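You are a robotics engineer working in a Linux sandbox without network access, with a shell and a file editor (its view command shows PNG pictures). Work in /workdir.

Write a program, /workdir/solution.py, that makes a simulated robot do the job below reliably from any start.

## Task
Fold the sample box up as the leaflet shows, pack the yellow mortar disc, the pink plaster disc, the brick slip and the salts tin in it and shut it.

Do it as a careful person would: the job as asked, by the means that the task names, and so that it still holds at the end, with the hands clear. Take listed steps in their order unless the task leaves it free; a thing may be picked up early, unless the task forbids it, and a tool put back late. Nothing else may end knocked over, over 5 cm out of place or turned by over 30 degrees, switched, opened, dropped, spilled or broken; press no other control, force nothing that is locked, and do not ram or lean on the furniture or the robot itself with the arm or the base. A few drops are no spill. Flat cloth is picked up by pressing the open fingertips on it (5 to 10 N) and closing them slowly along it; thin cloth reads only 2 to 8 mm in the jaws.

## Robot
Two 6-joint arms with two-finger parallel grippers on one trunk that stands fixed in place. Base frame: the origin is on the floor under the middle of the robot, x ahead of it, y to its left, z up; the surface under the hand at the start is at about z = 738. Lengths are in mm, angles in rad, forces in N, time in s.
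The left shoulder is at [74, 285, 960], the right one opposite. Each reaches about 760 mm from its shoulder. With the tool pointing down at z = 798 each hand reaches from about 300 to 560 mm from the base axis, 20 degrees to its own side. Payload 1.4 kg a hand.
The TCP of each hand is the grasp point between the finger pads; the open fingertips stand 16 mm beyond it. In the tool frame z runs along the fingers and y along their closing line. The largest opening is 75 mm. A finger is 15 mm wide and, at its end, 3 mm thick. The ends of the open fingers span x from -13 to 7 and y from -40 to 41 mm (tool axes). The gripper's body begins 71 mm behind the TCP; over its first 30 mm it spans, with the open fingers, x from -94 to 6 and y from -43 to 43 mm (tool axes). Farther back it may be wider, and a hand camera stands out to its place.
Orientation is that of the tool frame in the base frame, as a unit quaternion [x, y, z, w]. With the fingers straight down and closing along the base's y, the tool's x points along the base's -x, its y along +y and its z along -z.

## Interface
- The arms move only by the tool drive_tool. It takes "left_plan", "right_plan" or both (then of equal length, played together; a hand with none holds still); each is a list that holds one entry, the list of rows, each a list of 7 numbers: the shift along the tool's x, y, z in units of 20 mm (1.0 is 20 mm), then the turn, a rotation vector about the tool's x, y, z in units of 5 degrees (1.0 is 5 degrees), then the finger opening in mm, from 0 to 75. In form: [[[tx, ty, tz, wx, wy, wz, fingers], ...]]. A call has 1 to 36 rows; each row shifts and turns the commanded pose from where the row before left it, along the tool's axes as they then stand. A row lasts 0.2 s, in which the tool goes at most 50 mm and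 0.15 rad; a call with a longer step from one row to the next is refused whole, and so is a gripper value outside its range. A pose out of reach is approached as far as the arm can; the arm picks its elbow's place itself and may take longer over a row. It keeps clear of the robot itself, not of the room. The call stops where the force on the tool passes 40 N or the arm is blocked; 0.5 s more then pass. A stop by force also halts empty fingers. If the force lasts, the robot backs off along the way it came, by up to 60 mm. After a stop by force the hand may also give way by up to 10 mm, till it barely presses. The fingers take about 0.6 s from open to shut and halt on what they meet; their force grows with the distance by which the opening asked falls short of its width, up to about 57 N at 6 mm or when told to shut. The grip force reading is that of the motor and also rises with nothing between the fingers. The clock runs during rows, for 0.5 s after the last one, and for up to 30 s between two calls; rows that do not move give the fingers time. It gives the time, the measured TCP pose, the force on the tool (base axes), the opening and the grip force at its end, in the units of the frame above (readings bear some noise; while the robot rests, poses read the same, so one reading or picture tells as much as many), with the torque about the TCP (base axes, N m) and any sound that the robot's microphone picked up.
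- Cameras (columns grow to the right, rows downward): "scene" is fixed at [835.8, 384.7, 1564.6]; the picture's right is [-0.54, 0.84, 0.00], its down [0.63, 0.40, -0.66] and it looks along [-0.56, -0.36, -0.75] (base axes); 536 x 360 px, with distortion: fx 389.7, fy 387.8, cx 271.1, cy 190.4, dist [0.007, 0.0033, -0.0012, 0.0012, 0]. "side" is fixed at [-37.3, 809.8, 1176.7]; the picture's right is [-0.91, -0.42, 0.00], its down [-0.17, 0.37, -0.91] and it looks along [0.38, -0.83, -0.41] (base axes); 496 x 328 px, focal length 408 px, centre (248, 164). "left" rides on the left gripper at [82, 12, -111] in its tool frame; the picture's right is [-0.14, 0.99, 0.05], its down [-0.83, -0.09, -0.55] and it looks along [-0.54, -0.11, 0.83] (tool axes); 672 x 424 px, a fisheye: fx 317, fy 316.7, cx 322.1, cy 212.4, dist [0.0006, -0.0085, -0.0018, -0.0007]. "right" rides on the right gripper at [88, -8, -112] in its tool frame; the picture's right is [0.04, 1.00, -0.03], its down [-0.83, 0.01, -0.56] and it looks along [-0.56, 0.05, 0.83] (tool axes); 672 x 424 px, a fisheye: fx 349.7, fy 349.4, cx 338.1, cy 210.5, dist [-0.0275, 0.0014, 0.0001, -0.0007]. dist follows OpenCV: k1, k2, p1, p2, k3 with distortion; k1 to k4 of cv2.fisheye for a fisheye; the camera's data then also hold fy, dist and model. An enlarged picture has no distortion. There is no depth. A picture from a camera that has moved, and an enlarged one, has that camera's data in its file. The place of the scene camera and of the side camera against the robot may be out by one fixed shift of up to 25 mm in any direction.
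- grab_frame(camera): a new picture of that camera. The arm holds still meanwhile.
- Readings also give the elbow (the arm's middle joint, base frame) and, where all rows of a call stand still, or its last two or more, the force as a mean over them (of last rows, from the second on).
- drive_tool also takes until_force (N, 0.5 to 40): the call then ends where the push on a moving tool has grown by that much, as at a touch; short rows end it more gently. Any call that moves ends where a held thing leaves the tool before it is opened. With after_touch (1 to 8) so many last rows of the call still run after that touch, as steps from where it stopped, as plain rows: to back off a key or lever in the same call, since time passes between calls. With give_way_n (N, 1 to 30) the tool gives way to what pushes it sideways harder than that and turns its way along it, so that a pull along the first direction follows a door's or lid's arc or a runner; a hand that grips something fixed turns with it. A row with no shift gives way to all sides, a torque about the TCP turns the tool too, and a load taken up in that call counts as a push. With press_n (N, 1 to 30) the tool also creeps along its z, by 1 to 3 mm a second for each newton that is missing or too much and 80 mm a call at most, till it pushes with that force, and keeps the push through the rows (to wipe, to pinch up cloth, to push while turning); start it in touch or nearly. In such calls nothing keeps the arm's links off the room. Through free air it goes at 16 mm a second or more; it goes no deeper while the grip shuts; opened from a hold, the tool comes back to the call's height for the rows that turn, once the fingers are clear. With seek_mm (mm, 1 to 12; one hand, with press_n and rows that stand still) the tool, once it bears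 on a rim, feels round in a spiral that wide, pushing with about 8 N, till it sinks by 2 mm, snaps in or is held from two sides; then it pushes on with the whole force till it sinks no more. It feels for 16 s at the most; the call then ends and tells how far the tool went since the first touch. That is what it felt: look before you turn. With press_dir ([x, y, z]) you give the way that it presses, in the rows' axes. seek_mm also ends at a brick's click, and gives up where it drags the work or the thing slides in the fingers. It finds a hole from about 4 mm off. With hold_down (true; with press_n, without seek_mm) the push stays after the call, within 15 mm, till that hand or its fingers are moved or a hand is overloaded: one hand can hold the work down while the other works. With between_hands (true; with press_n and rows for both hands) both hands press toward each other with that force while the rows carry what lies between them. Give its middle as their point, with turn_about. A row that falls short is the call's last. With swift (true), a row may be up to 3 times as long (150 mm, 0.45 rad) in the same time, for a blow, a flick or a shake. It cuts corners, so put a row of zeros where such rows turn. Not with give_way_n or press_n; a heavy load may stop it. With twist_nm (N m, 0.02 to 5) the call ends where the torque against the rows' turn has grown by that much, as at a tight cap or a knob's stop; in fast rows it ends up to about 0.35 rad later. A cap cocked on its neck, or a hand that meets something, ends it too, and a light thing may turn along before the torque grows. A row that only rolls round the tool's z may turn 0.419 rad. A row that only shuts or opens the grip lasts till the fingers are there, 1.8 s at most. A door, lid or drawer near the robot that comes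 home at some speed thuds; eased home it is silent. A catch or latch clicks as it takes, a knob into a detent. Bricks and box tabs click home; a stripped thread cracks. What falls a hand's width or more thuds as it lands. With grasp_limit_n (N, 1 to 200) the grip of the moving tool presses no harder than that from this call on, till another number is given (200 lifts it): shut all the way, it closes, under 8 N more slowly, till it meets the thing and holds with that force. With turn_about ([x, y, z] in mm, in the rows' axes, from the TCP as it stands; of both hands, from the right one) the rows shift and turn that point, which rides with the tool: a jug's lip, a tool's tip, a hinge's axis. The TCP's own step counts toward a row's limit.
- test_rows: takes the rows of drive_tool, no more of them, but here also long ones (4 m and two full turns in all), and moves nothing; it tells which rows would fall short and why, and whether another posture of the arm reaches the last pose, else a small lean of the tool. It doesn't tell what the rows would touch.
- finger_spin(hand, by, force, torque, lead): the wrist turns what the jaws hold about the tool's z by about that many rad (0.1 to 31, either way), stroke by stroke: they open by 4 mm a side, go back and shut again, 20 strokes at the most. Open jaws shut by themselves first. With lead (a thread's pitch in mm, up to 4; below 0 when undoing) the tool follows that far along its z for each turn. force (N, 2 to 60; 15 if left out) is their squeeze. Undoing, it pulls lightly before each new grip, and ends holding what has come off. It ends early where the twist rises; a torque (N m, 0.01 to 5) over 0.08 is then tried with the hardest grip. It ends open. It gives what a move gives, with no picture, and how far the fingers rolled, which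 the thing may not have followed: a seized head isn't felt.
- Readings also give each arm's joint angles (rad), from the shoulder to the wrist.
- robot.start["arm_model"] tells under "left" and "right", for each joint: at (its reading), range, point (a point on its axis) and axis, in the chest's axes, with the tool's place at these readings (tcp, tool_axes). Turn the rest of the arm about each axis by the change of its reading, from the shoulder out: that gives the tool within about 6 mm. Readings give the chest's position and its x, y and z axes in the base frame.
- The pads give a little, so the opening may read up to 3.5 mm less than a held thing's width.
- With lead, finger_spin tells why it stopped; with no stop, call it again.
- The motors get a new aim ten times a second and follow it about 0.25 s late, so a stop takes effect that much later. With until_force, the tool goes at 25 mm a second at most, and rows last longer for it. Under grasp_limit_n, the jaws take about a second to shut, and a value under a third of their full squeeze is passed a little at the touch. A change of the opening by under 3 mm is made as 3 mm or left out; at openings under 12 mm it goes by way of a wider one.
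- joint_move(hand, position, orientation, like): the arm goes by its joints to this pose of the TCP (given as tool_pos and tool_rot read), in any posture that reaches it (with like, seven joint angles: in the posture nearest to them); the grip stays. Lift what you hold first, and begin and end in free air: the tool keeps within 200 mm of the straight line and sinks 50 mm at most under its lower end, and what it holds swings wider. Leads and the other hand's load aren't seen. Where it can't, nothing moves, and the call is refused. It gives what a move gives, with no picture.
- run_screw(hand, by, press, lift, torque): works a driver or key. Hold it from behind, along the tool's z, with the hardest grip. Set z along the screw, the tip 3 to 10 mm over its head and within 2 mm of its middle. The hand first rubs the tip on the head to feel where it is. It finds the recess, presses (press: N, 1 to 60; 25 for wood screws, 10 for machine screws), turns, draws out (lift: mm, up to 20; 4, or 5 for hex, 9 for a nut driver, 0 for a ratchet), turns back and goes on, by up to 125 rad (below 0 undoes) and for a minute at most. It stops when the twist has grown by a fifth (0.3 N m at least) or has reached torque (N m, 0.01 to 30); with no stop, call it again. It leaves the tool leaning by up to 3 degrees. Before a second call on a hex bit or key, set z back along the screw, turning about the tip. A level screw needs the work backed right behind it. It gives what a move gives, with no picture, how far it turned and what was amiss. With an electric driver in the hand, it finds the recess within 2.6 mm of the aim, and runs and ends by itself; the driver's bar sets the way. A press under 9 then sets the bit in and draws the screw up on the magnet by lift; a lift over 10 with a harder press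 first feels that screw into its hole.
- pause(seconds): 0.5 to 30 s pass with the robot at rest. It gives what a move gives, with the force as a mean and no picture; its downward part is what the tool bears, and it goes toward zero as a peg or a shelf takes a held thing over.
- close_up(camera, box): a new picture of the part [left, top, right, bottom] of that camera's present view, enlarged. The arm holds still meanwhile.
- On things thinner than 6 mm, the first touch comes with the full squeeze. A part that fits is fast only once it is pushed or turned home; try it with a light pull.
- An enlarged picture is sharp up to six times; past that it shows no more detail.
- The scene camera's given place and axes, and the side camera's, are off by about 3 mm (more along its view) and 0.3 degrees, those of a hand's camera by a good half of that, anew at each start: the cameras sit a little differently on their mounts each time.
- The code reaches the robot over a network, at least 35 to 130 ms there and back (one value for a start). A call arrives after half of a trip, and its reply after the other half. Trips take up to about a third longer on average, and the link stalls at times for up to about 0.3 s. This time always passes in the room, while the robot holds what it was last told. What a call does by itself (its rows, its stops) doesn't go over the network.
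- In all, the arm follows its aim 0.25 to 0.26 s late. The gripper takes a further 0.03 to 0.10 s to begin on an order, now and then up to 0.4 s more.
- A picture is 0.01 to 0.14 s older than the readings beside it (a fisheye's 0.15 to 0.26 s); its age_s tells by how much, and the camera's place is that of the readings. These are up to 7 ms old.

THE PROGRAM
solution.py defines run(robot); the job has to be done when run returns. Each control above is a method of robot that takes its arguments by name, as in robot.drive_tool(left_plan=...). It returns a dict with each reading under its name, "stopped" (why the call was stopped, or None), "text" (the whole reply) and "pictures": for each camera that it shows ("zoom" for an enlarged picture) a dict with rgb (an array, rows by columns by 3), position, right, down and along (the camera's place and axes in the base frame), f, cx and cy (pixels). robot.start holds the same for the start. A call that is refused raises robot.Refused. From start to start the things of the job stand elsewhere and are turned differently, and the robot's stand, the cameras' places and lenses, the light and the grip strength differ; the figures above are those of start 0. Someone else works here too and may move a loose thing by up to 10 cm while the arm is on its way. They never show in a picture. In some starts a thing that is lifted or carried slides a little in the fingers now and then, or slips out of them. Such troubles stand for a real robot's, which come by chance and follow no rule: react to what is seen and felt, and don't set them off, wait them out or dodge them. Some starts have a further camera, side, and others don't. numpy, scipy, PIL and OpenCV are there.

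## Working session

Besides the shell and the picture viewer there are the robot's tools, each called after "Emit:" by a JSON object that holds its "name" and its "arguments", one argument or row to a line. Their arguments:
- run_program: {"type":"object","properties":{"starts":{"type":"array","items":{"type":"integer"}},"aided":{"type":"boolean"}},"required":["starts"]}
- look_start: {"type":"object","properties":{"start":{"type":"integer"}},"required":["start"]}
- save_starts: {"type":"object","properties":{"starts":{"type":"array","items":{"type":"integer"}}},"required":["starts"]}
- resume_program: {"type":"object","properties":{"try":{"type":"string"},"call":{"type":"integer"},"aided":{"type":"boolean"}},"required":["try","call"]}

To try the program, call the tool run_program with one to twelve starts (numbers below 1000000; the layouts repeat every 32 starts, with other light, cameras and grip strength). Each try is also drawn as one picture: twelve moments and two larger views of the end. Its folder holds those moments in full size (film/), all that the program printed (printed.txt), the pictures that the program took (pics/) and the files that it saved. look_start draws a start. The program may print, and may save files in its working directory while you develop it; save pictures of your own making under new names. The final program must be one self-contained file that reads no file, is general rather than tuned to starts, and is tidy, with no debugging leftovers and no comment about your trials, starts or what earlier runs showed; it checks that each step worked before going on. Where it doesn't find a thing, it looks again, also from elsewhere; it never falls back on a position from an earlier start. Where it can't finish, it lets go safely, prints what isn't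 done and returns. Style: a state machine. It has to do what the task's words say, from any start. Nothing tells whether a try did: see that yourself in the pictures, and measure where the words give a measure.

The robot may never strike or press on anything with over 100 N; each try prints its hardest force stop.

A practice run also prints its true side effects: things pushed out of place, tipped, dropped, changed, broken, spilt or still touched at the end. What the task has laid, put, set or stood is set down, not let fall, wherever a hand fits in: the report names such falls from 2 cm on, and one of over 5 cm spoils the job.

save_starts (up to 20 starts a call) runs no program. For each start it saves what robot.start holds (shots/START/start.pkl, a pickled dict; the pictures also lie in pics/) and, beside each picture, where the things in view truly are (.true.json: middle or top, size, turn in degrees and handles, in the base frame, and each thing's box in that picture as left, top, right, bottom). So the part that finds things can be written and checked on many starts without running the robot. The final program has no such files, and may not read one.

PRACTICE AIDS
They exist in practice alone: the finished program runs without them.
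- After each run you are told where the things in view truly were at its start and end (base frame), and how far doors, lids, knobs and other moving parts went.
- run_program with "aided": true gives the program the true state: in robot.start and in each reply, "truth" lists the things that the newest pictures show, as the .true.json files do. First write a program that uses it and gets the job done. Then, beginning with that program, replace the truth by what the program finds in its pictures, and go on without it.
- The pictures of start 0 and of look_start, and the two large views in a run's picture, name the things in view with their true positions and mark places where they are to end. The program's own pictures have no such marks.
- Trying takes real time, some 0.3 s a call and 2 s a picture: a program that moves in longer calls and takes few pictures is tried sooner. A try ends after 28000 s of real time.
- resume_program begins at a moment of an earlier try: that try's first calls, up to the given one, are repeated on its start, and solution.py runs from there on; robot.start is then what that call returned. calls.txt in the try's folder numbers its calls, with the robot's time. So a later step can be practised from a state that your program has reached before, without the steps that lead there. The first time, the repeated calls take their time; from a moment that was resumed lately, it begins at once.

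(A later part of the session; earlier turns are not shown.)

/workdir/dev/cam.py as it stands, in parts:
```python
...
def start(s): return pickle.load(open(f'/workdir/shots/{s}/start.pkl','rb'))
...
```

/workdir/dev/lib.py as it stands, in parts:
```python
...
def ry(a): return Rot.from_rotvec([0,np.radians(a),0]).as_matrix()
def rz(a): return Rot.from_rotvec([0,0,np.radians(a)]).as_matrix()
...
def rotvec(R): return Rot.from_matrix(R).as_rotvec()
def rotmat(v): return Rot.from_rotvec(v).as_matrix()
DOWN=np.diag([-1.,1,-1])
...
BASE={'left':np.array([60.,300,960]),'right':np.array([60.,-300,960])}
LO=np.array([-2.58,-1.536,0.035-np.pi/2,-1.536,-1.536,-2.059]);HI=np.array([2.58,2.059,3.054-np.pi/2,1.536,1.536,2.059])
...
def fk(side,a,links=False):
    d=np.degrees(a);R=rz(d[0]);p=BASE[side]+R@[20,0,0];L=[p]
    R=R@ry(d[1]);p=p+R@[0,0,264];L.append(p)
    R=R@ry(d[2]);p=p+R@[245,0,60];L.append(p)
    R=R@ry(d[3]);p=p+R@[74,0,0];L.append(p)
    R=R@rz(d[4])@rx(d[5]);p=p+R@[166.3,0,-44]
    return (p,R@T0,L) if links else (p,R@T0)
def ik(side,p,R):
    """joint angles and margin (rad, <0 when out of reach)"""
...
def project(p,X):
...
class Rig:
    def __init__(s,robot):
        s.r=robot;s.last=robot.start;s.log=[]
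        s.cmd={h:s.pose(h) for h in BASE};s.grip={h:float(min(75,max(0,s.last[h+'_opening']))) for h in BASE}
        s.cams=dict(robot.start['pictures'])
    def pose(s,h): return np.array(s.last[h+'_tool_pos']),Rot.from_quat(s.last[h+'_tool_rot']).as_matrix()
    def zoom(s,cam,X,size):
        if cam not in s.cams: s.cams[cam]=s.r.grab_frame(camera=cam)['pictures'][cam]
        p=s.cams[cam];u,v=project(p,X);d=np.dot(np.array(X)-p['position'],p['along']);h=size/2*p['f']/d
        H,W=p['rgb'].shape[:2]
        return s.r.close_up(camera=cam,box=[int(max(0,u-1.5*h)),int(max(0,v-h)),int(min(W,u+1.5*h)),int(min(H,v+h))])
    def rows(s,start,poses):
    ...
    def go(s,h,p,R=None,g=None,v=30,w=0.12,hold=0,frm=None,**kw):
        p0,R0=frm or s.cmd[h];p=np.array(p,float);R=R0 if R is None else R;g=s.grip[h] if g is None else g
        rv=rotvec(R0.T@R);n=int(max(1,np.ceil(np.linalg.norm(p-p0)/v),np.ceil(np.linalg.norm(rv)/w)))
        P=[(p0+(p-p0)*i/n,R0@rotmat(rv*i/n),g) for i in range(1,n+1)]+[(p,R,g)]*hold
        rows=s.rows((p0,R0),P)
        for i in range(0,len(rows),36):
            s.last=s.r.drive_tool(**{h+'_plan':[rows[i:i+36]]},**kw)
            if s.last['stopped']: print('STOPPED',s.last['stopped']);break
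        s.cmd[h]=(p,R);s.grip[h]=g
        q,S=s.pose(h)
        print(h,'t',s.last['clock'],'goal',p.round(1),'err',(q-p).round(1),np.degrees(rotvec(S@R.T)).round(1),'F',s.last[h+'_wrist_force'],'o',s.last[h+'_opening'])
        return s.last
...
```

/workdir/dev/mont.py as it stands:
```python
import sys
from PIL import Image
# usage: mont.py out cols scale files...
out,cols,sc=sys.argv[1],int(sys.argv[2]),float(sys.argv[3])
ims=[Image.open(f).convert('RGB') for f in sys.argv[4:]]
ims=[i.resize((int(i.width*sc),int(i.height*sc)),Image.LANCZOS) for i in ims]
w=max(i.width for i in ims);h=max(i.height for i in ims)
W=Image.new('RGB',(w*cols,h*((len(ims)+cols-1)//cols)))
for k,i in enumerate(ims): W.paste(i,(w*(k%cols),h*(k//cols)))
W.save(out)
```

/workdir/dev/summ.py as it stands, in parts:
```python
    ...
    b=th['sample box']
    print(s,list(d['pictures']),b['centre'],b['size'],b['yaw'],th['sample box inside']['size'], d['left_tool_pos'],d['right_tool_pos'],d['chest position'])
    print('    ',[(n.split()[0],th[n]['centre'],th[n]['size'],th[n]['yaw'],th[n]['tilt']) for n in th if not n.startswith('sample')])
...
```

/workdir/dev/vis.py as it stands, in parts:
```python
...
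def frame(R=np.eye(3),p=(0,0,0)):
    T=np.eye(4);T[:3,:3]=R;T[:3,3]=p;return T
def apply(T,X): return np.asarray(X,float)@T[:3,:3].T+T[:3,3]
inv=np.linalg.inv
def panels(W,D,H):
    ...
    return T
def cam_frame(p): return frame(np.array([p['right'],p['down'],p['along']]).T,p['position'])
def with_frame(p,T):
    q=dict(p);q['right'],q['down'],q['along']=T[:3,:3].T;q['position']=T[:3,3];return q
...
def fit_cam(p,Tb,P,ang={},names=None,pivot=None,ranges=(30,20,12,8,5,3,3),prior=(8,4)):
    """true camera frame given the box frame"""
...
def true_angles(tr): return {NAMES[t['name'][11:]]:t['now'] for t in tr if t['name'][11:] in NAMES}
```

Emit:
{"name": "run_program", "arguments": {
  "starts": [9,19],
  "aided": true
}}

```text
start 9: the program ran to its end; ended at 157 s after 120 calls; force stops 0; side effects: none; picture: runs/006_start9/film.png
truly, at the start (base frame, mm): sample box middle [485.0, -46.0, 750.0], turned 9.0 degrees; yellow mortar disc middle [432.0, -298.0, 758.0], turned -17.0 degrees; sample box inside top [485.0, -45.0, 752.0], turned 9.0 degrees; pink plaster disc middle [287.0, -111.0, 758.0], turned 149.0 degrees; brick slip middle [341.0, -335.0, 759.0], turned 45.0 degrees; salts tin middle [347.0, -221.0, 758.0], turned 52.0 degrees; sample box left back ear middle [349.0, 47.0, 750.0], turned to 0.0 degrees (shut 90.0, open 0.0); sample box left side middle [366.0, -64.0, 750.0], turned to 0.0 degrees (shut 90.0, open 0.0); sample box left lid wing middle [343.0, 159.0, 750.0], turned to 0.0 degrees (shut 90.0, open 0.0); sample box left front ear middle [383.0, -175.0, 750.0], turned to -0.0 degrees (shut 90.0, open 0.0); sample box back wall middle [468.0, 65.0, 750.0], turned to -0.0 degrees (shut 90.0, open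 0.0); sample box lid middle [452.0, 172.0, 750.0], turned to 0.0 degrees (shut 90.0, open 0.0); sample box front wall middle [502.0, -158.0, 750.0], turned to -0.0 degrees (shut 90.0, open 0.0); sample box inner wall middle [511.0, -215.0, 750.0], turned to -0.0 degrees (shut 90.0, open 0.0); sample box wall top middle [506.0, -187.0, 750.0], turned to -0.0 degrees (shut 90.0, open 0.0); sample box lid flap middle [437.0, 273.0, 750.0], turned to 0.0 degrees (shut 90.0, open 0.0)
truly, at the end (base frame, mm): sample box middle [485.0, -46.0, 750.0], turned 9.0 degrees; yellow mortar disc middle [432.0, -298.0, 758.0], turned -17.0 degrees; sample box inside top [485.0, -45.0, 752.0], turned 9.0 degrees; pink plaster disc middle [287.0, -111.0, 758.0], turned 149.0 degrees; brick slip middle [341.0, -335.0, 759.0], turned 45.0 degrees; salts tin middle [347.0, -221.0, 758.0], turned 52.0 degrees; sample box left front ear middle [383.0, -175.0, 750.0], turned to -0.0 degrees (shut 90.0, open 0.0); sample box lid flap middle [437.0, 273.0, 750.0], turned to 0.0 degrees (shut 90.0, open 0.0); sample box lid middle [452.0, 172.0, 750.0], turned to 0.0 degrees (shut 90.0, open 0.0); sample box left lid wing middle [343.0, 159.0, 750.0], turned to 0.0 degrees (shut 90.0, open 0.0); sample box left side middle [366.0, -64.0, 750.0], turned to 0.0 degrees (shut 90.0, open 0.0); sample box right lid wing middle [561.0, 191.0, 750.0], turned to 0.0 degrees (shut 90.0, open 0.0); sample box inner wall middle [511.0, -215.0, 750.0], turned to -0.0 degrees (shut 90.0, open 0.0); sample box wall top middle [506.0, -187.0, 750.0], turned to -0.0 degrees (shut 90.0, open 0.0); sample box front wall middle [502.0, -158.0, 750.0], turned to -0.0 degrees (shut 90.0, open 0.0); sample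 box back wall middle [468.0, 65.0, 750.0], turned to -0.0 degrees (shut 90.0, open 0.0)
truly, parts that move: sample box left back ear turns from 90 (shut) to 0 (open) degrees: 0 at the start, 0 to 0 on the way, 0 at the end; sample box left side turns from 90 (shut) to 0 (open) degrees: 0 at the start, 0 to 0 on the way, 0 at the end; sample box left lid wing turns from 90 (shut) to 0 (open) degrees: 0 at the start, 0 to 0 on the way, 0 at the end; sample box left front ear turns from 90 (shut) to 0 (open) degrees: -0 at the start, -0 to -0 on the way, -0 at the end; sample box back wall turns from 90 (shut) to 0 (open) degrees: -0 at the start, -0 to -0 on the way, -0 at the end; sample box lid turns from 90 (shut) to 0 (open) degrees: 0 at the start, 0 to 0 on the way, 0 at the end; sample box front wall turns from 90 (shut) to 0 (open) degrees: -0 at the start, -0 to -0 on the way, -0 at the end; sample box inner wall turns from 90 (shut) to 0 (open) degrees: -0 at the start, -0 to -0 on the way, -0 at the end

start 19: the program ran to its end; ended at 158 s after 120 calls; force stops 0; side effects: none; picture: runs/006_start19/film.png
truly, at the start (base frame, mm): sample box middle [511.0, 37.0, 738.0], turned 5.0 degrees; yellow mortar disc middle [547.0, -335.0, 746.0], turned -20.0 degrees; sample box inside top [511.0, 39.0, 740.0], turned 5.0 degrees; pink plaster disc middle [570.0, -441.0, 746.0], turned 148.0 degrees; brick slip middle [598.0, -256.0, 745.0], turned -129.0 degrees; salts tin middle [447.0, -200.0, 746.0], turned 99.0 degrees; sample box left side middle [395.0, 27.0, 738.0], turned to 0.0 degrees (shut 90.0, open 0.0); sample box left back ear middle [384.0, 150.0, 738.0], turned to 0.0 degrees (shut 90.0, open 0.0);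 sample box left front ear middle [406.0, -96.0, 738.0], turned to -0.0 degrees (shut 90.0, open 0.0); sample box left lid wing middle [383.0, 273.0, 738.0], turned to 0.0 degrees (shut 90.0, open 0.0); sample box back wall middle [500.0, 161.0, 738.0], turned to -0.0 degrees (shut 90.0, open 0.0); sample box front wall middle [523.0, -87.0, 738.0], turned to -0.0 degrees (shut 90.0, open 0.0); sample box wall top middle [526.0, -116.0, 738.0], turned to -0.0 degrees (shut 90.0, open 0.0); sample box inner wall middle [528.0, -144.0, 738.0], turned to 0.0 degrees (shut 90.0, open 0.0); sample box lid middle [489.0, 280.0, 738.0], turned to 0.0 degrees (shut 90.0, open 0.0); sample box right side middle [628.0, 48.0, 738.0], turned to 0.0 degrees (shut 90.0, open 0.0)
truly, at the end (base frame, mm): sample box middle [511.0, 37.0, 738.0], turned 5.0 degrees; yellow mortar disc middle [547.0, -335.0, 746.0], turned -20.0 degrees; sample box inside top [511.0, 39.0, 740.0], turned 5.0 degrees; pink plaster disc middle [570.0, -441.0, 746.0], turned 148.0 degrees; brick slip middle [598.0, -256.0, 745.0], turned -129.0 degrees; salts tin middle [447.0, -200.0, 746.0], turned 99.0 degrees; sample box left lid wing middle [383.0, 273.0, 738.0], turned to 0.0 degrees (shut 90.0, open 0.0); sample box lid middle [489.0, 280.0, 738.0], turned to 0.0 degrees (shut 90.0, open 0.0); sample box lid flap middle [479.0, 394.0, 738.0], turned to 0.0 degrees (shut 90.0, open 0.0); sample box left back ear middle [384.0, 150.0, 738.0], turned to 0.0 degrees (shut 90.0, open 0.0); sample box back wall middle [500.0, 161.0, 738.0], turned to -0.0 degrees (shut 90.0, open 0.0); sample box left front ear middle [406.0, -96.0, 738.0], turned to -0.0 degrees (shut 90.0, open 0.0); sample box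 right lid wing middle [595.0, 293.0, 738.0], turned to 0.0 degrees (shut 90.0, open 0.0); sample box right back ear middle [616.0, 171.0, 738.0], turned to 0.0 degrees (shut 90.0, open 0.0); sample box inner wall middle [528.0, -144.0, 738.0], turned to 0.0 degrees (shut 90.0, open 0.0); sample box wall top middle [526.0, -116.0, 738.0], turned to -0.0 degrees (shut 90.0, open 0.0)
truly, parts that move: sample box left side turns from 90 (shut) to 0 (open) degrees: 0 at the start, 0 to 0 on the way, 0 at the end; sample box left back ear turns from 90 (shut) to 0 (open) degrees: 0 at the start, 0 to 0 on the way, 0 at the end; sample box left front ear turns from 90 (shut) to 0 (open) degrees: -0 at the start, -0 to -0 on the way, -0 at the end; sample box left lid wing turns from 90 (shut) to 0 (open) degrees: 0 at the start, 0 to 0 on the way, 0 at the end; sample box back wall turns from 90 (shut) to 0 (open) degrees: -0 at the start, -0 to -0 on the way, -0 at the end; sample box front wall turns from 90 (shut) to 0 (open) degrees: -0 at the start, -0 to -0 on the way, -0 at the end; sample box wall top turns from 90 (shut) to 0 (open) degrees: -0 at the start, -0 to -0 on the way, -0 at the end; sample box inner wall turns from 90 (shut) to 0 (open) degrees: 0 at the start, 0 to 0 on the way, 0 at the end
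```

```bash
cd /workdir; python3 - <<'E'
import pickle,numpy as np,glob
np.set_printoptions(precision=2,suppress=True,linewidth=200,floatmode='fixed',sign=' ')
for k,f in enumerate(sorted(glob.glob('runs/006*/out.pkl'))):
    L=pickle.load(open(f,'rb'))
    for h,prev,a,b,q,F,T in (L[:20]+L[54:60] if k==0 else []):
        print(h[0],np.degrees(a-prev).round(1),np.degrees(q-a),F)
    for h in ('left','right'):
        d=np.degrees([l[2]-l[1] for l in L if l[0]==h]);e=np.degrees([l[4]-l[2] for l in L if l[0]==h])
        for sg in (1,-1): print(f,h,sg,np.array([e[d[:,j]*sg>1.5,j].mean() for j in range(6)]),np.array([e[d[:,j]*sg>1.5,j].std() for j in range(6)]))
E
```

```text
l [ 41.40 -18.00  24.60 -56.50  17.80  65.70] [ 0.05  0.52 -0.26  0.39  0.18 -0.23] [2.7, -1.6, 0.5]
l [ 0.60  1.40  0.30  2.60  1.90 -3.00] [-0.30 -0.28 -0.35 -0.74 -0.11  0.52] [-1.7, 0.0, 0.5]
l [ 2.10 -2.80  1.40 -1.90  2.20  0.20] [-0.21  1.20 -0.92  0.52 -0.68  0.27] [3.7, -1.5, 1.3]
l [-0.30 -0.10 -0.80 -0.60  0.30  0.20] [-0.12  0.92 -0.05  0.84 -0.56  0.04] [1.3, -0.4, -0.2]
l [ 0.20 -0.20  0.80  0.80  0.30  0.20] [-0.07  0.82 -0.85  0.18 -0.68 -0.09] [4.1, -1.3, 0.0]
l [ 0.30 -0.20 -0.60  0.40  0.00 -0.30] [-0.26  0.82 -0.09  0.00 -0.49  0.21] [0.3, 0.2, -1.6]
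l [ -8.10  10.40  11.20  10.50 -15.80 -38.10] [ 0.04 -0.32 -0.45  0.46  0.66  0.35] [0.2, 0.9, 1.6]
l [ 0.60 -1.00 -0.70  2.30 -1.60  0.70] [-0.19  0.53  0.20 -0.68  0.52 -0.16] [1.1, -1.2, -1.9]
l [-2.50  2.00  1.70 -1.60  2.30 -2.60] [ 0.19 -0.83 -0.32  0.60 -0.59  0.37] [0.3, 1.1, 1.7]
l [-0.30 -0.60 -0.10  0.50 -0.40 -0.70] [ 0.28 -0.27 -0.24  0.12 -0.16  0.51] [0.3, 1.2, 1.6]
l [-0.20 -0.50 -0.70  0.10 -0.30  0.30] [ 0.20  0.21  0.30  0.05  0.16  0.35] [-1.8, 0.9, -1.1]
l [-0.50  0.70 -0.20 -0.60  0.20  0.70] [ 0.51 -0.50  0.52  0.39 -0.10 -0.16] [-2.2, 1.4, 0.0]
l [ 1.30  0.20 -6.10  1.60  2.20 48.00] [-0.29 -0.25  0.31  0.26 -0.48 -0.39] [0.3, -1.0, -0.6]
l [ 2.70 -0.20  1.50 -0.00  0.20  1.70] [-0.06 -0.06 -0.55  0.27 -0.37 -0.21] [2.3, -1.6, 0.8]
l [-0.50  1.40  1.30  2.60 -2.30  1.40] [ 0.22 -0.67 -0.50 -0.71  0.28 -0.10] [0.3, 0.2, 1.4]
l [ 0.70  0.70 -0.80  0.60  0.80  0.70] [-0.12 -0.61  0.28 -1.01 -0.32 -0.14] [-1.3, 0.3, 0.1]
l [-0.60  0.80  0.60  0.50 -0.00 -0.40] [ 0.21 -0.91 -0.23 -0.44 -0.29  0.17] [0.3, -0.5, 1.0]
l [ 0.50  0.70 -0.40  0.10 -0.10  0.70] [-0.04 -0.79  0.26 -0.38 -0.20 -0.00] [-0.9, -1.4, 0.6]
l [-16.50  -6.40  -0.70 -17.40   6.00 -71.40] [ 0.39  0.92 -0.23  0.61 -0.32  0.58] [4.8, -1.3, 0.0]
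l [ 1.50  0.10  2.60 -2.60  2.00 -2.60] [ 0.05  0.68 -0.52  0.81 -0.65  0.72] [2.3, -1.8, 0.2]
l [ 2.40  1.20  1.00 17.70 -7.20 -9.50] [-0.38 -0.80 -0.50 -0.36  0.72  0.60] [1.6, -1.5, 1.7]
l [ 2.70 -1.80  0.10 -2.90 -2.00  2.30] [-0.12  0.72 -0.29  0.89  0.22  0.13] [6.1, 0.5, 0.9]
l [ 1.70  0.30 -1.70  0.30 -2.90  1.30] [-0.25  0.27  0.98  0.26  0.56 -0.17] [-1.0, -0.8, -2.0]
l [ 0.30  0.20  0.20 -0.70 -0.40  0.10] [-0.42  0.03  0.80  0.37  0.57 -0.18] [0.7, 0.1, -0.1]
l [-0.20  0.80  0.70 -0.60  0.10  0.30] [-0.14 -0.64  0.12  0.13  0.31 -0.20] [-0.1, -0.9, 1.3]
l [-0.60 -0.30  0.30  0.60 -0.30 -0.40] [ 0.04 -0.34 -0.22 -0.46  0.51  0.21] [0.3, 1.4, 1.3]
runs/006_start19/out.pkl left 1 [-0.18 -0.65 -0.37 -0.37 -0.40 -0.23] [ 0.18  0.20  0.10  0.43  0.27  0.20]
runs/006_start19/out.pkl left -1 [ 0.20  0.69  0.62  0.53  0.46  0.57] [ 0.14  0.27  0.31  0.20  0.18  0.19]
runs/006_start19/out.pkl right 1 [-0.28 -0.62 -0.52 -0.60 -0.55 -0.36] [ 0.19  0.25  0.36  0.17  0.17  0.31]
runs/006_start19/out.pkl right -1 [ 0.10  0.85  0.09  0.55  0.52  0.36] [ 0.18  0.25  0.62  0.34  0.38  0.19]
runs/006_start9/out.pkl left 1 [-0.27 -0.57 -0.65 -0.06 -0.34 -0.39] [ 0.07  0.12  0.15  0.42  0.39  0.16]
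runs/006_start9/out.pkl left -1 [ 0.23  0.78  0.48  0.88  0.75  0.48] [ 0.13  0.24  0.19  0.29  0.11  0.17]
runs/006_start9/out.pkl right 1 [-0.26 -0.56 -0.54 -0.32 -0.57 -0.40] [ 0.09  0.15  0.20  0.19  0.14  0.17]
runs/006_start9/out.pkl right -1 [ 0.28  0.70  0.17  0.58  0.42  0.47] [ 0.10  0.12  0.59  0.16  0.26  0.13]
```

```bash
cd /workdir && cat > dev/rig.py <<'E'
np.set_printoptions(precision=1,suppress=True,linewidth=200)
SLACK=np.radians([0.24,0.66,0.48,0.5,0.5,0.42])
def tool(az,tilt=0,roll=0): return rz(az)@ry(-tilt)@rz(roll)@DOWN
def at(p,R,pt=(0,0,16)): return frame(R,np.array(p,float)-R@np.array(pt,float))
def lerp(A,B,t,pt=(0,0,16)):
    R=A[:3,:3]@rotmat(rotvec(A[:3,:3].T@B[:3,:3])*t);return at(apply(A,pt)*(1-t)+apply(B,pt)*t,R,pt)
class Arm:
    def __init__(s,h,r):
        s.h=h;s.x=np.zeros(12);s.E=np.eye(4);s.read(r);s.sync();s.g=float(np.clip(r[h+'_opening'],0,75))
    def read(s,r):
        s.T=frame(Rot.from_quat(r[s.h+'_tool_rot']).as_matrix(),r[s.h+'_tool_pos']);s.a=ik(s.h,s.T[:3,3],s.T[:3,:3])[0]
    def sync(s): s.cmd=s.T.copy();s.aim=s.a.copy();s.dir=np.zeros(6);s.bias=np.zeros(6)
    def model(s,a,x=None):
        x=s.x if x is None else x
        p,R=fk(s.h,a+np.radians(x[:6]));return frame(R,p+R@x[6:9]+x[9:12])
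    def true(s,a=None): return s.E@s.model(s.a if a is None else a)
    def joints(s,T):
        T=inv(s.E)@T;R=T[:3,:3];a,m=ik(s.h,T[:3,3]-R@s.x[6:9]-s.x[9:12],R);a=a-np.radians(s.x[:6])
        return a,min(m+.1 if m>0 else m,(a-LO).min(),(HI-a).min())
class Rig2(Rig):
    def __init__(s,robot,load=None):
        s.r=robot;s.last=robot.start;s.cams=dict(robot.start['pictures']);s.n=0;s.ang={}
        if load: s.__dict__.update(pickle.load(open('/workdir/dev/ck_'+load+'.pkl','rb')))
        else: s.arm={h:Arm(h,s.last) for h in BASE}
        if load:
            A={}
            for h,d in s.arm.items(): A[h]=Arm(h,s.last);A[h].__dict__.update(d)
            s.arm=A
        s.truth()
    def save(s,name):
        s.call('pause',seconds=0.5)
        d={k:v for k,v in s.__dict__.items() if k!='r'};d['arm']={h:a.__dict__ for h,a in s.arm.items()}
        pickle.dump(d,open('/workdir/dev/ck_'+name+'.pkl','wb'));print('saved',name,'call',s.n)
    def call(s,name,**kw):
        r=getattr(s.r,name)(**kw);s.n+=1
        if 'clock' in r and 'left_tool_pos' in r:
            s.last=r
            for a in s.arm.values(): a.read(r)
        s.truth(r);return r
    def truth(s,r=None):
        tr=(r or s.last).get('truth',[]);s.ang.update(true_angles(tr));s.seen=true_angles(tr)
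        s.things={**getattr(s,'things',{}),**{t['name']:t for t in tr}}
        for t in tr:
            if t['name']=='sample box':
                s.Tt=frame(rz(t['yaw']),t['centre']);s.tilt=t['tilt']
                if not hasattr(s,'P'):
                    s.W,s.D=t['size'][:2];u=s.things['sample box front wall'];s.H=2*np.linalg.norm(np.subtract(u['centre'],u['pivot']));s.P=panels(s.W,s.D,s.H);s.B=s.Tt.copy()
    def zoom(s,cam,X,size):
        X=apply(s.B,X)
        if cam in BASE or cam not in s.cams: s.cams[cam]=s.call('grab_frame',camera=cam)['pictures'][cam]
        p=s.cams[cam];u,v=project(p,X);d=np.linalg.norm(np.array(X)-p['position']);h=max(25,size/2*p['f']/d)
        H,W=p['rgb'].shape[:2]
        try: return s.call('close_up',camera=cam,box=[int(max(0,u-1.5*h)),int(max(0,v-h)),int(min(W,u+1.5*h)),int(min(H,v+h))])
        except s.r.Refused as e: print(e)
    def move(s,left=None,right=None,v=25,w=6,hold=0,tag=None,pt=(0,0,16),**kw):
        """lists of (pose in box frame, opening) waypoints"""
        W={h:[x if isinstance(x,tuple) else (x,None) for x in (p if isinstance(p,list) else [p])] for h,p in (('left',left),('right',right)) if p is not None}
        cur={h:s.arm[h].true(s.arm[h].aim) for h in W};path={h:[] for h in W};G={h:s.arm[h].g for h in W}
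        for k in range(max(len(x) for x in W.values())):
            goal={h:s.B@W[h][min(k,len(W[h])-1)][0] for h in W}
            n=int(max(max(1,np.ceil(np.linalg.norm(goal[h][:3,3]-cur[h][:3,3])/v-.05),np.ceil(np.degrees(np.linalg.norm(rotvec(cur[h][:3,:3].T@goal[h][:3,:3])))/w-.05)) for h in W))
            for h in W:
                g=W[h][min(k,len(W[h])-1)][1];G[h]=G[h] if g is None else g
                path[h]+=[(lerp(cur[h],goal[h],(i+1)/n),G[h]) for i in range(n)]
            cur=goal
        rows={};st={}
        for h in W:
            A=s.arm[h];rows[h]=[];cmd,aim,d=A.cmd,A.aim,A.dir;st[h]=[]
            for T,g in path[h]+path[h][-1:]*hold:
                a,m=A.joints(T)
                if m<0.015: raise RuntimeError(f'unreachable {h} {apply(inv(s.B)@T,(0,0,16))} {np.degrees(a)} {m}')
                d=np.clip(d+(a-aim)/np.radians(.12),-1,1);aim=a
                p,R=fk(h,a+d*SLACK+A.bias);N=frame(R,p);M=inv(cmd)@N;cmd=N
                rows[h].append([float(x) for x in (*M[:3,3]/20,*np.degrees(rotvec(M[:3,:3]))/5,g)]);st[h].append((cmd,aim,d,g))
        n=len(rows[h])
        for i in range(0,n,36):
            r=s.call('drive_tool',**{h+'_plan':[rows[h][i:i+36]] for h in W},**kw)
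            for h in W: A=s.arm[h];A.cmd,A.aim,A.dir,A.g=st[h][min(n,i+36)-1]
            extra=[k for k in r if k not in s.r.start and 'mean' not in k and 'allow' not in k]
            if extra: print({k:r[k] for k in extra})
            if r['stopped']:
                print('STOPPED',r['stopped'])
                for h in W: s.arm[h].sync()
                break
        if tag is not None: s.show(tag,W,pt)
    def pos(s,h,pt=(0,0,16)): return apply(inv(s.B)@s.arm[h].true(),pt)
    def aimed(s,h): return inv(s.B)@s.arm[h].true(s.arm[h].aim)
    def show(s,tag,hands=(),pt=(0,0,16)):
        o=f'{s.n} {tag}:'
        for h in hands:
            p=s.pos(h,pt);o+=f" {h[0]}{p} e{p-apply(s.aimed(h),pt)} F{(s.B[:3,:3].T@s.last[h+'_wrist_force']).round().astype(int)}"
        M=inv(s.B)@s.Tt
        if np.abs(M[:3,3]).max()>1 or abs(M[1,0])>.01 or s.tilt: o+=f' box{M[:3,3].round().astype(int)} {np.degrees(np.arctan2(M[1,0],M[0,0])):.0f}/{s.tilt}'
        prev=getattr(s,'shown',{});o+=' '+' '.join(f'{k}={v:.0f}' for k,v in s.ang.items() if abs(v-prev.get(k,0))>=1);s.shown=dict(s.ang)
        import re;print(re.sub(r'\[ +','[',re.sub(' +',' ',o)))
    def look(s,h,fix=True):
        s.call('pause',seconds=0.5);p=s.call('grab_frame',camera=h)['pictures'][h];A=s.arm[h]
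        C=A.true()@inv(A.T)@cam_frame(p);s.B=s.Tt.copy()
        x,E,q=fit_cam(with_frame(p,C),s.B,s.P,s.ang,pivot=A.true()[:3,3],**(dict(ranges=(10,6,3,3),prior=(1,.2)) if fix else {}))
        T=E@A.true()
        if fix: A.E=E@A.E;print('look',h,x,q)
        return T
    def calibrate(s):
        D={h:[] for h in BASE}
        V={'left':[([0,120,130],tool(-40,15)),([0,100,100],tool(-60,45,-80)),([0,100,100],tool(-60,45,80)),([-20,100,100],tool(-90,40,0)),([20,100,100],tool(-20,40,0))],
           'right':[([-10,-140,130],tool(30,15)),([0,-140,100],tool(60,45,80)),([0,-140,100],tool(60,45,-50)),([-20,-140,100],tool(80,40,0)),([20,-140,100],tool(10,40,0))]}
        for l,r in zip(V['left'],V['right']):
            s.move(at(*l),at(*r),v=35)
            for h in BASE: T=s.look(h,False);D[h].append((s.arm[h].a,T))
        for h,A in s.arm.items():
            def f(x):
                o=[]
                for a,T in D[h]: M=A.model(a,x);o+=[M[:3,3]-T[:3,3],3*np.degrees(rotvec(M[:3,:3]@T[:3,:3].T))]
                return np.r_[np.concatenate(o),x/[1,1,1,3,3,3,2,2,2,4,4,4]]
            r=least_squares(f,np.zeros(12));A.x=r.x;print(h,r.x,np.sqrt((r.fun[:-12].reshape(-1,6)**2).mean(0)))
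E
cat > dev/b.sh <<'E'
cd /workdir; cat dev/base.py dev/vis.py dev/rig.py > dev/lib.py; cat dev/lib.py $1 > solution.py
E
cat > dev/e.py <<'E'
def run(robot):
    g=Rig2(robot);g.calibrate();g.save('cal0')
    b=g.D/2;H=g.H;e=b+2*H+4.6
    RL=tool(-60,30);RR=tool(85,55,-90);f=(0,-40.5,16)
    print(RR@f, RR)
    g.move((at([0,40,30],RL),0),at([0,-e-20,30],RR,f),tag='above',pt=f)
    for z in (5,0,-5,-10,-20): g.move(at([0,40,z],RL),tag='press',v=5)
    for z in (5,0,-3,-6): g.move(right=at([0,-e-12,z],RR,f),tag='down',pt=f,v=5)
    for y in (-4,4,12,20,28):
        g.move(right=at([0,-e+y,-6],RR,f),tag='in',pt=f,v=3)
        g.zoom('right',[0,-e,0],70)
    for z in (4,14,24):
        g.move(right=at([0,-e+28,z],RR,f),tag='up',pt=f,v=3)
        g.zoom('right',[0,-e,z],70)
    g.show('end',BASE)
E
sh dev/b.sh dev/e.py; python3 - <<'E'
import sys; sys.path.insert(0,'/workdir/dev')
from lib import *
B=frame(rz(15),[411,42,740])
for roll in (-90,90):
  for az in (60,85):
    T=B@at([0,-220,0],tool(az,55,roll),(0,40*np.sign(roll),16));a,m=ik('right',T[:3,3],T[:3,:3]);print(roll,az,np.degrees(a),m,T[:3,1],T[:3,0])
V={'left':[([0,120,130],tool(-40,15)),([0,100,100],tool(-60,45,-80)),([0,100,100],tool(-60,45,80)),([-20,100,100],tool(-90,40,0)),([20,100,100],tool(-20,40,0))],
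           'right':[([-10,-140,130],tool(30,15)),([0,-140,100],tool(60,45,80)),([0,-140,100],tool(60,45,-50)),([-20,-140,100],tool(80,40,0)),([20,-140,100],tool(10,40,0))]}
for h in V:
  for v in V[h]:
    T=B@at(*v);a,m=ik(h,T[:3,3],T[:3,:3]);print(h,np.degrees(a),round(m,2))
E
```

```text
-90 60 [-0.5 49.5 11.2  9.6 52.5 24.2] 0.619919634694841 [0.1 0.6 0.8] [-1.   0.3 -0. ]
-90 85 [  1.5  67.1 -26.7  61.5  54.1 -14.5] 0.4630377452702277 [-0.1  0.6  0.8] [-1.  -0.2 -0. ]
90 60 [   3.2   38.3   37.2   -9.6   51.1 -150.1] -0.5612280830107701 [-0.1 -0.6 -0.8] [ 1.  -0.3 -0. ]
90 85 [ -0.4  51.    7.3  46.1  53.7 162.3] -0.7732705773985669 [ 0.1 -0.6 -0.8] [ 1.   0.2 -0. ]
left [-23.9  15.2  18.5  41.3  -0.3   1. ] 0.81
left [-26.8   0.5  64.2 -18.3 -12.7  93.1] 0.36
left [ -9.2   8.4  54.  -11.5 -24.4 -53. ] 0.54
left [-16.8   8.9  40.   17.2 -33.1  51. ] 0.78
left [-29.7   8.   43.6   1.1  15.6 -19.4] 0.72
right [ 28.2  32.1  -5.8  49.4   4.3 -16.2] 0.67
right [  17.5   19.2   36.8    5.7   36.6 -128. ] -0.18
right [13.3 30.8 14.3 19.6 38.5 -2.7] 0.86
right [ 17.5  30.    9.   40.6  38.9 -73.8] 0.77
right [28.1 21.8 25.8  2.4 -2.   2.4] 1.03
```

```bash
cd /workdir && sed -i 's/tool(60,45,80)/tool(40,45,70)/; s/tool(60,45,-50)/tool(60,45,-90)/' dev/rig.py && sed -i '/print(RR@f/d' dev/e.py && sh dev/b.sh dev/e.py
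```

```text
(no output)
```

Emit:
{"name": "run_program", "arguments": {
  "starts": [0],
  "aided": true
}}

```text
start 0: the program ran to its end; ended at 60 s after 60 calls; force stops 0; side effects: post box is still touched; picture: runs/007_start0/film.png
truly, at the start (base frame, mm): sample box middle [411.0, 42.0, 740.0], turned 15.0 degrees; yellow mortar disc middle [455.0, -254.0, 747.0], turned 60.0 degrees; sample box inside top [411.0, 44.0, 741.0], turned 15.0 degrees; pink plaster disc middle [247.0, -174.0, 747.0], turned -177.0 degrees; brick slip middle [371.0, -262.0, 747.0], turned 89.0 degrees; salts tin middle [307.0, -386.0, 748.0], turned 97.0 degrees; sample box left side middle [290.0, 10.0, 740.0], turned to 0.0 degrees (shut 90.0, open 0.0); sample box left back ear middle [261.0, 122.0, 740.0], turned to 0.0 degrees (shut 90.0, open 0.0); sample box left front ear middle [319.0, -101.0, 740.0], turned to -0.0 degrees (shut 90.0, open 0.0); sample box back wall middle [381.0, 156.0, 740.0], turned to -0.0 degrees (shut 90.0, open 0.0); sample box front wall middle [441.0, -71.0, 740.0], turned to -0.0 degrees (shut 90.0, open 0.0); sample box left lid wing middle [241.0, 239.0, 740.0], turned to 0.0 degrees (shut 90.0, open 0.0); sample box wall top middle [449.0, -102.0, 740.0], turned to -0.0 degrees (shut 90.0, open 0.0); sample box inner wall middle [457.0, -132.0, 740.0], turned to -0.0 degrees (shut 90.0, open 0.0); sample box lid middle [353.0, 264.0, 740.0], turned to 0.0 degrees (shut 90.0, open 0.0); sample box right side middle [533.0, 74.0, 740.0], turned to 0.0 degrees (shut 90.0, open 0.0)
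truly, at the end (base frame, mm): sample box middle [419.0, 37.0, 740.0], turned 15.0 degrees; yellow mortar disc middle [455.0, -254.0, 747.0], turned 60.0 degrees; sample box inside top [418.0, 39.0, 741.0], turned 15.0 degrees; pink plaster disc middle [247.0, -174.0, 747.0], turned -177.0 degrees; brick slip middle [371.0, -262.0, 747.0], turned 89.0 degrees; salts tin middle [307.0, -386.0, 748.0], turned 97.0 degrees; sample box wall top middle [457.0, -106.0, 740.0], turned to -0.0 degrees (shut 90.0, open 0.0); sample box inner wall middle [465.0, -136.0, 740.0], turned to 0.0 degrees (shut 90.0, open 0.0); sample box back wall middle [389.0, 151.0, 740.0], turned to 0.0 degrees (shut 90.0, open 0.0); sample box front wall middle [449.0, -76.0, 740.0], turned to 0.0 degrees (shut 90.0, open 0.0); sample box left side middle [298.0, 5.0, 740.0], turned to 0.0 degrees (shut 90.0, open 0.0); sample box right side middle [540.0, 70.0, 740.0], turned to 0.0 degrees (shut 90.0, open 0.0); sample box left back ear middle [268.0, 117.0, 740.0], turned to 0.0 degrees (shut 90.0, open 0.0); sample box left front ear middle [327.0, -106.0, 740.0], turned to 0.0 degrees (shut 90.0, open 0.0); sample box right back ear middle [511.0, 181.0, 740.0], turned to 0.0 degrees (shut 90.0, open 0.0); sample box right front ear middle [570.0, -42.0, 740.0], turned to 0.0 degrees (shut 90.0, open 0.0)
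truly, parts that move: sample box left side turns from 90 (shut) to 0 (open) degrees: 0 at the start, 0 to 0 on the way, 0 at the end; sample box left back ear turns from 90 (shut) to 0 (open) degrees: 0 at the start, 0 to 0 on the way, 0 at the end; sample box left front ear turns from 90 (shut) to 0 (open) degrees: -0 at the start, -0 to -0 on the way, 0 at the end; sample box back wall turns from 90 (shut) to 0 (open) degrees: -0 at the start, -0 to -0 on the way, 0 at the end; sample box front wall turns from 90 (shut) to 0 (open) degrees: -0 at the start, -0 to -0 on the way, 0 at the end; sample box left lid wing turns from 90 (shut) to 0 (open) degrees: 0 at the start, 0 to 0 on the way, 0 at the end; sample box wall top turns from 90 (shut) to 0 (open) degrees: -0 at the start, -0 to -0 on the way, -0 at the end; sample box inner wall turns from 90 (shut) to 0 (open) degrees: -0 at the start, -0 to -0 on the way, 0 at the end
left [-0.3  0.5 -0.6  1.8  1.8  1.1  3.  -0.1  0.7  3.7 -5.7 -1.3] [0.2 0.8 0.1 0.3 0.2 0.4]
right [ 0.7 -0.5  0.3 -0.4 -2.1 -2.4  1.3 -1.4 -0.5 -0.6  1.7 -1.3] [0.8 0.9 0.6 0.5 0.6 0.6]
saved cal0 call 26
27 above: l[-34.8 21.2 29.2] e[0.3 1.4 -0.8] F[-5 5 0] r[0.2 -226.1 32.7] e[0.2 -0.9 2.7] F[-10 6 2] 
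28 press: l[-0.6 40.8 3.2] e[-0.6 0.8 -1.8] F[-1 1 3] 
29 press: l[-0.8 41.2 0.6] e[-0.8 1.2 0.6] F[-3 2 4] 
30 press: l[-0.4 40.5 0.2] e[-0.4 0.5 5.2] F[-1 3 7] 
31 press: l[1.4 39.7 -0.5] e[1.4 -0.3 9.5] F[-6 5 14] box[2 -1 0] 0/0 
32 press: l[5.1 35.4 -0.9] e[5.1 -4.6 19.1] F[-5 5 18] box[6 -6 0] 0/0 
33 down: r[0.2 -217.7 6. ] e[0.2 -0.6 1. ] F[-4 0 3] box[6 -6 0] 0/0 
34 down: r[-1. -217.3 -0.2] e[-1. -0.1 -0.2] F[-4 1 2] box[6 -6 0] 0/0 
35 down: r[-1.9 -217.3 -1.9] e[-1.9 -0.1 1.1] F[-3 1 4] box[6 -6 0] 0/0 
36 down: r[-1.4 -217.3 -2.2] e[-1.4 -0.1 3.8] F[-4 0 3] box[6 -6 0] 0/0 
37 in: r[-0.2 -214.7 -1.7] e[-0.2 -5.5 4.3] F[5 -6 1] box[5 -7 0] 0/0 
40 in: r[3.7 -213.6 -1.5] e[3.7 -12.4 4.5] F[6 -7 1] box[5 -7 0] 0/0 
43 in: r[8.7 -213.1 -1.1] e[8.7 -19.9 4.9] F[6 -9 1] box[6 -7 0] 0/0 
46 in: r[10.9 -212.1 -1.8] e[10.9 -27. 4.2] F[-4 -6 4] box[6 -7 0] 0/0 
49 in: r[15.8 -211.8 -1.4] e[15.8 -34.7 4.6] F[4 -13 3] box[7 -6 0] 0/0 
52 up: r[10.9 -211.6 -0.7] e[10.9 -34.4 -4.7] F[3 -10 -1] box[7 -6 0] 0/0 
55 up: r[7.6 -204.2 5.2] e[7.6 -27. -8.8] F[8 -5 -3] box[7 -6 0] 0/0 
58 up: r[-1.5 -176.1 20.9] e[-1.5 1.1 -3.1] F[3 -1 -2] box[7 -6 0] 0/0 
60 end: l[5.6 34.7 -0.8] e[5.6 -5.3 19.2] F[-5 6 17] r[0.7 -152.6 53.9] e[-1.4 1.4 -3.3] F[3 -1 -2] box[6 -7 0] 0/0
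```

```bash
cd /workdir && python3 dev/mont.py dev/m.png 4 0.7 runs/007_start0/pics/*zoom.png
```

```text
(no output)
```

View /workdir/dev/m.png

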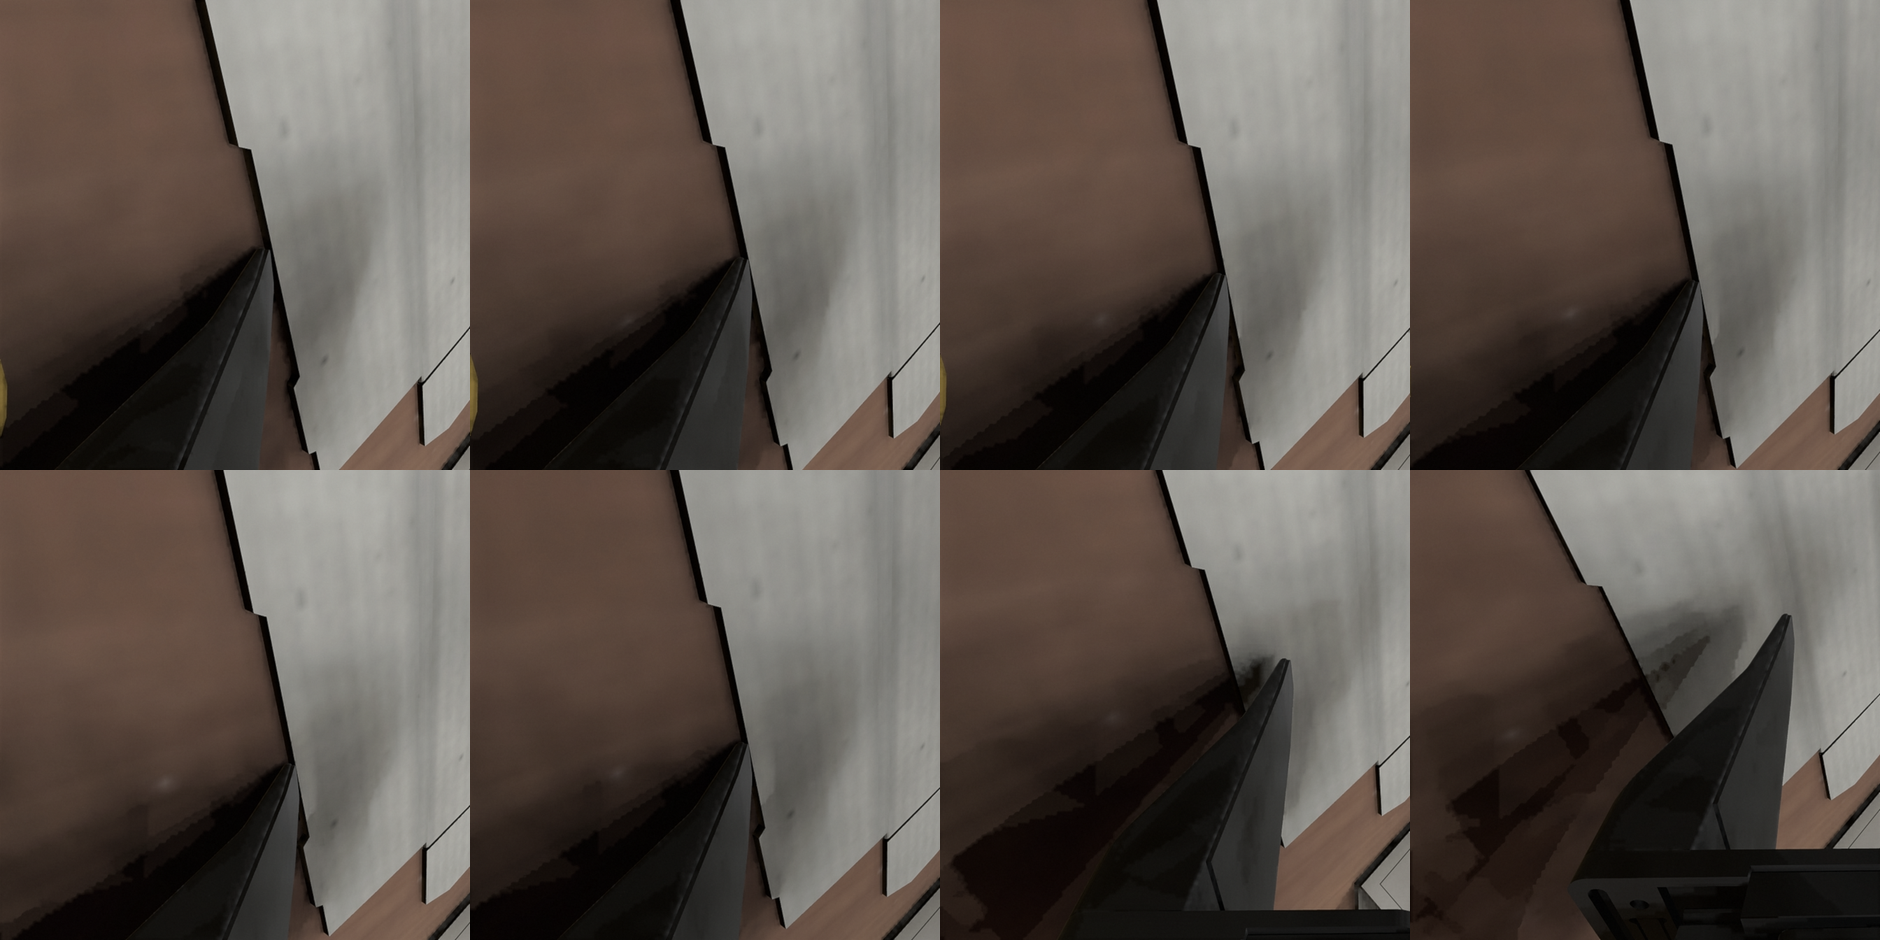

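```bash
cd /workdir && python3 - <<'E'
import re
s=open('dev/rig.py').read()
s=s.replace("class Arm:","""KP=np.array([80,80,80,10,10,10.])
def jac(h,a,pt):
    p,R=fk(h,a);J=np.zeros((6,6))
    for j in range(6):
        b=a.copy();b[j]+=1e-4;q,S=fk(h,b);J[:3,j]=(q+S@pt-p-R@pt)/1e-4/1000;J[3:,j]=rotvec(S@R.T)/1e-4
    return J
class Arm:""")
open('dev/rig.py','w').write(s)
E
sh dev/b.sh dev/e.py; python3 - <<'E'
import sys,glob; sys.path.insert(0,'/workdir/dev')
from lib import *
for f in sorted(glob.glob('runs/006*/out.pkl')):
    L=pickle.load(open(f,'rb'))
    for h in BASE:
        e=np.array([l[4]-l[2] for l in L if l[0]==h]);t=np.array([jac(h,l[4],np.zeros(3)).T@np.r_[l[5],l[6]] for l in L if l[0]==h])
        print(h,[(round(np.polyfit(e[:,j],t[:,j],1)[0]),round(float(np.corrcoef(e[:,j],t[:,j])[0,1]),2)) for j in range(6)])
E
```

```text
left [(26, 0.36), (11, 0.24), (82, 0.68), (-12, -0.16), (10, 0.44), (4, 0.33)]
right [(22, 0.42), (13, 0.37), (70, 0.71), (23, 0.33), (3, 0.17), (4, 0.48)]
left [(41, 0.63), (14, 0.31), (83, 0.74), (-15, -0.23), (6, 0.34), (5, 0.43)]
right [(28, 0.47), (8, 0.2), (81, 0.71), (6, 0.07), (4, 0.24), (2, 0.21)]
```

```bash
cd /workdir && python3 - <<'E'
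s=open('dev/rig.py').read()
s=s.replace("""            extra=[k""","""            for h in W: LOG.append((h,ik(h,s.arm[h].cmd[:3,3],s.arm[h].cmd[:3,:3])[0],s.arm[h].a,r[h+'_wrist_force'],r[h+'_torque'],s.arm[h].dir,s.n))
            extra=[k""")
s=s.replace("class Arm:","LOG=[]\nclass Arm:")
s=s.replace("def move(s,left=None,right=None,v=25,w=6,hold=0,tag=None,pt=(0,0,16),**kw):","def move(s,left=None,right=None,v=25,w=6,hold=0,tag=None,pt=(0,0,16),F=None,**kw):")
s=s.replace("""            for T,g in path[h]+path[h][-1:]*hold:
""","""            F1=np.zeros(3) if F is None else s.B[:3,:3]@np.array(F.get(h,(0,0,0)) if isinstance(F,dict) else F,float)
            for T,g in path[h]+path[h][-1:]*hold:
""")
s=s.replace("p,R=fk(h,a+d*SLACK+A.bias)","p,R=fk(h,a+d*SLACK+A.bias+(jac(h,a,np.array(pt,float))[:3].T@F1/KP if F1.any() else 0))")
s+='''
def run(robot):
    try: main(robot)
    except RuntimeError as e: print('ERR',e)
    finally: pickle.dump(LOG,open('log.pkl','wb'))
'''
open('dev/rig.py','w').write(s)
E
cat > dev/e.py <<'E'
def main(robot):
    g=Rig2(robot,'cal0')
    b=g.D/2;H=g.H;e=b+2*H+4.6
    RL=tool(-60,30);f=(0,-39,16)
    g.move((at([0,40,30],RL),0),at([0,-e-20,30],tool(90,20,-90),f))
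    g.move(at([0,40,1],RL),v=8)
    for F in (2,4,6): g.move(at([0,40,1],RL),tag='press',F=(0,0,-F),hold=1)
    for tilt in (20,5,35,70):
        RR=tool(90,tilt,-90);g.B0=g.B;g.B=g.Tt.copy()
        g.move(right=[at([0,-e-10,20],RR,f),at([0,-e-8,5],RR,f)])
        g.move(right=[at([0,-e-6,-3],RR,f),at([0,-e,-3],RR,f)],v=3)
        for F in ((0,4,0),(0,8,0),(0,8,2),(0,8,4)):
            g.move(right=at([0,-e,-2],RR,f),tag=f'{tilt} {F}',pt=f,F=F)
        for z in (4,14,):
            g.move(right=at([0,-e+2,z],RR,f),tag='up',pt=f,v=3,F=(0,8,3))
        g.move(right=at([0,-e-20,20],RR,f),tag='off',pt=f)
E
sh dev/b.sh dev/e.py
```

```text
(no output)
```

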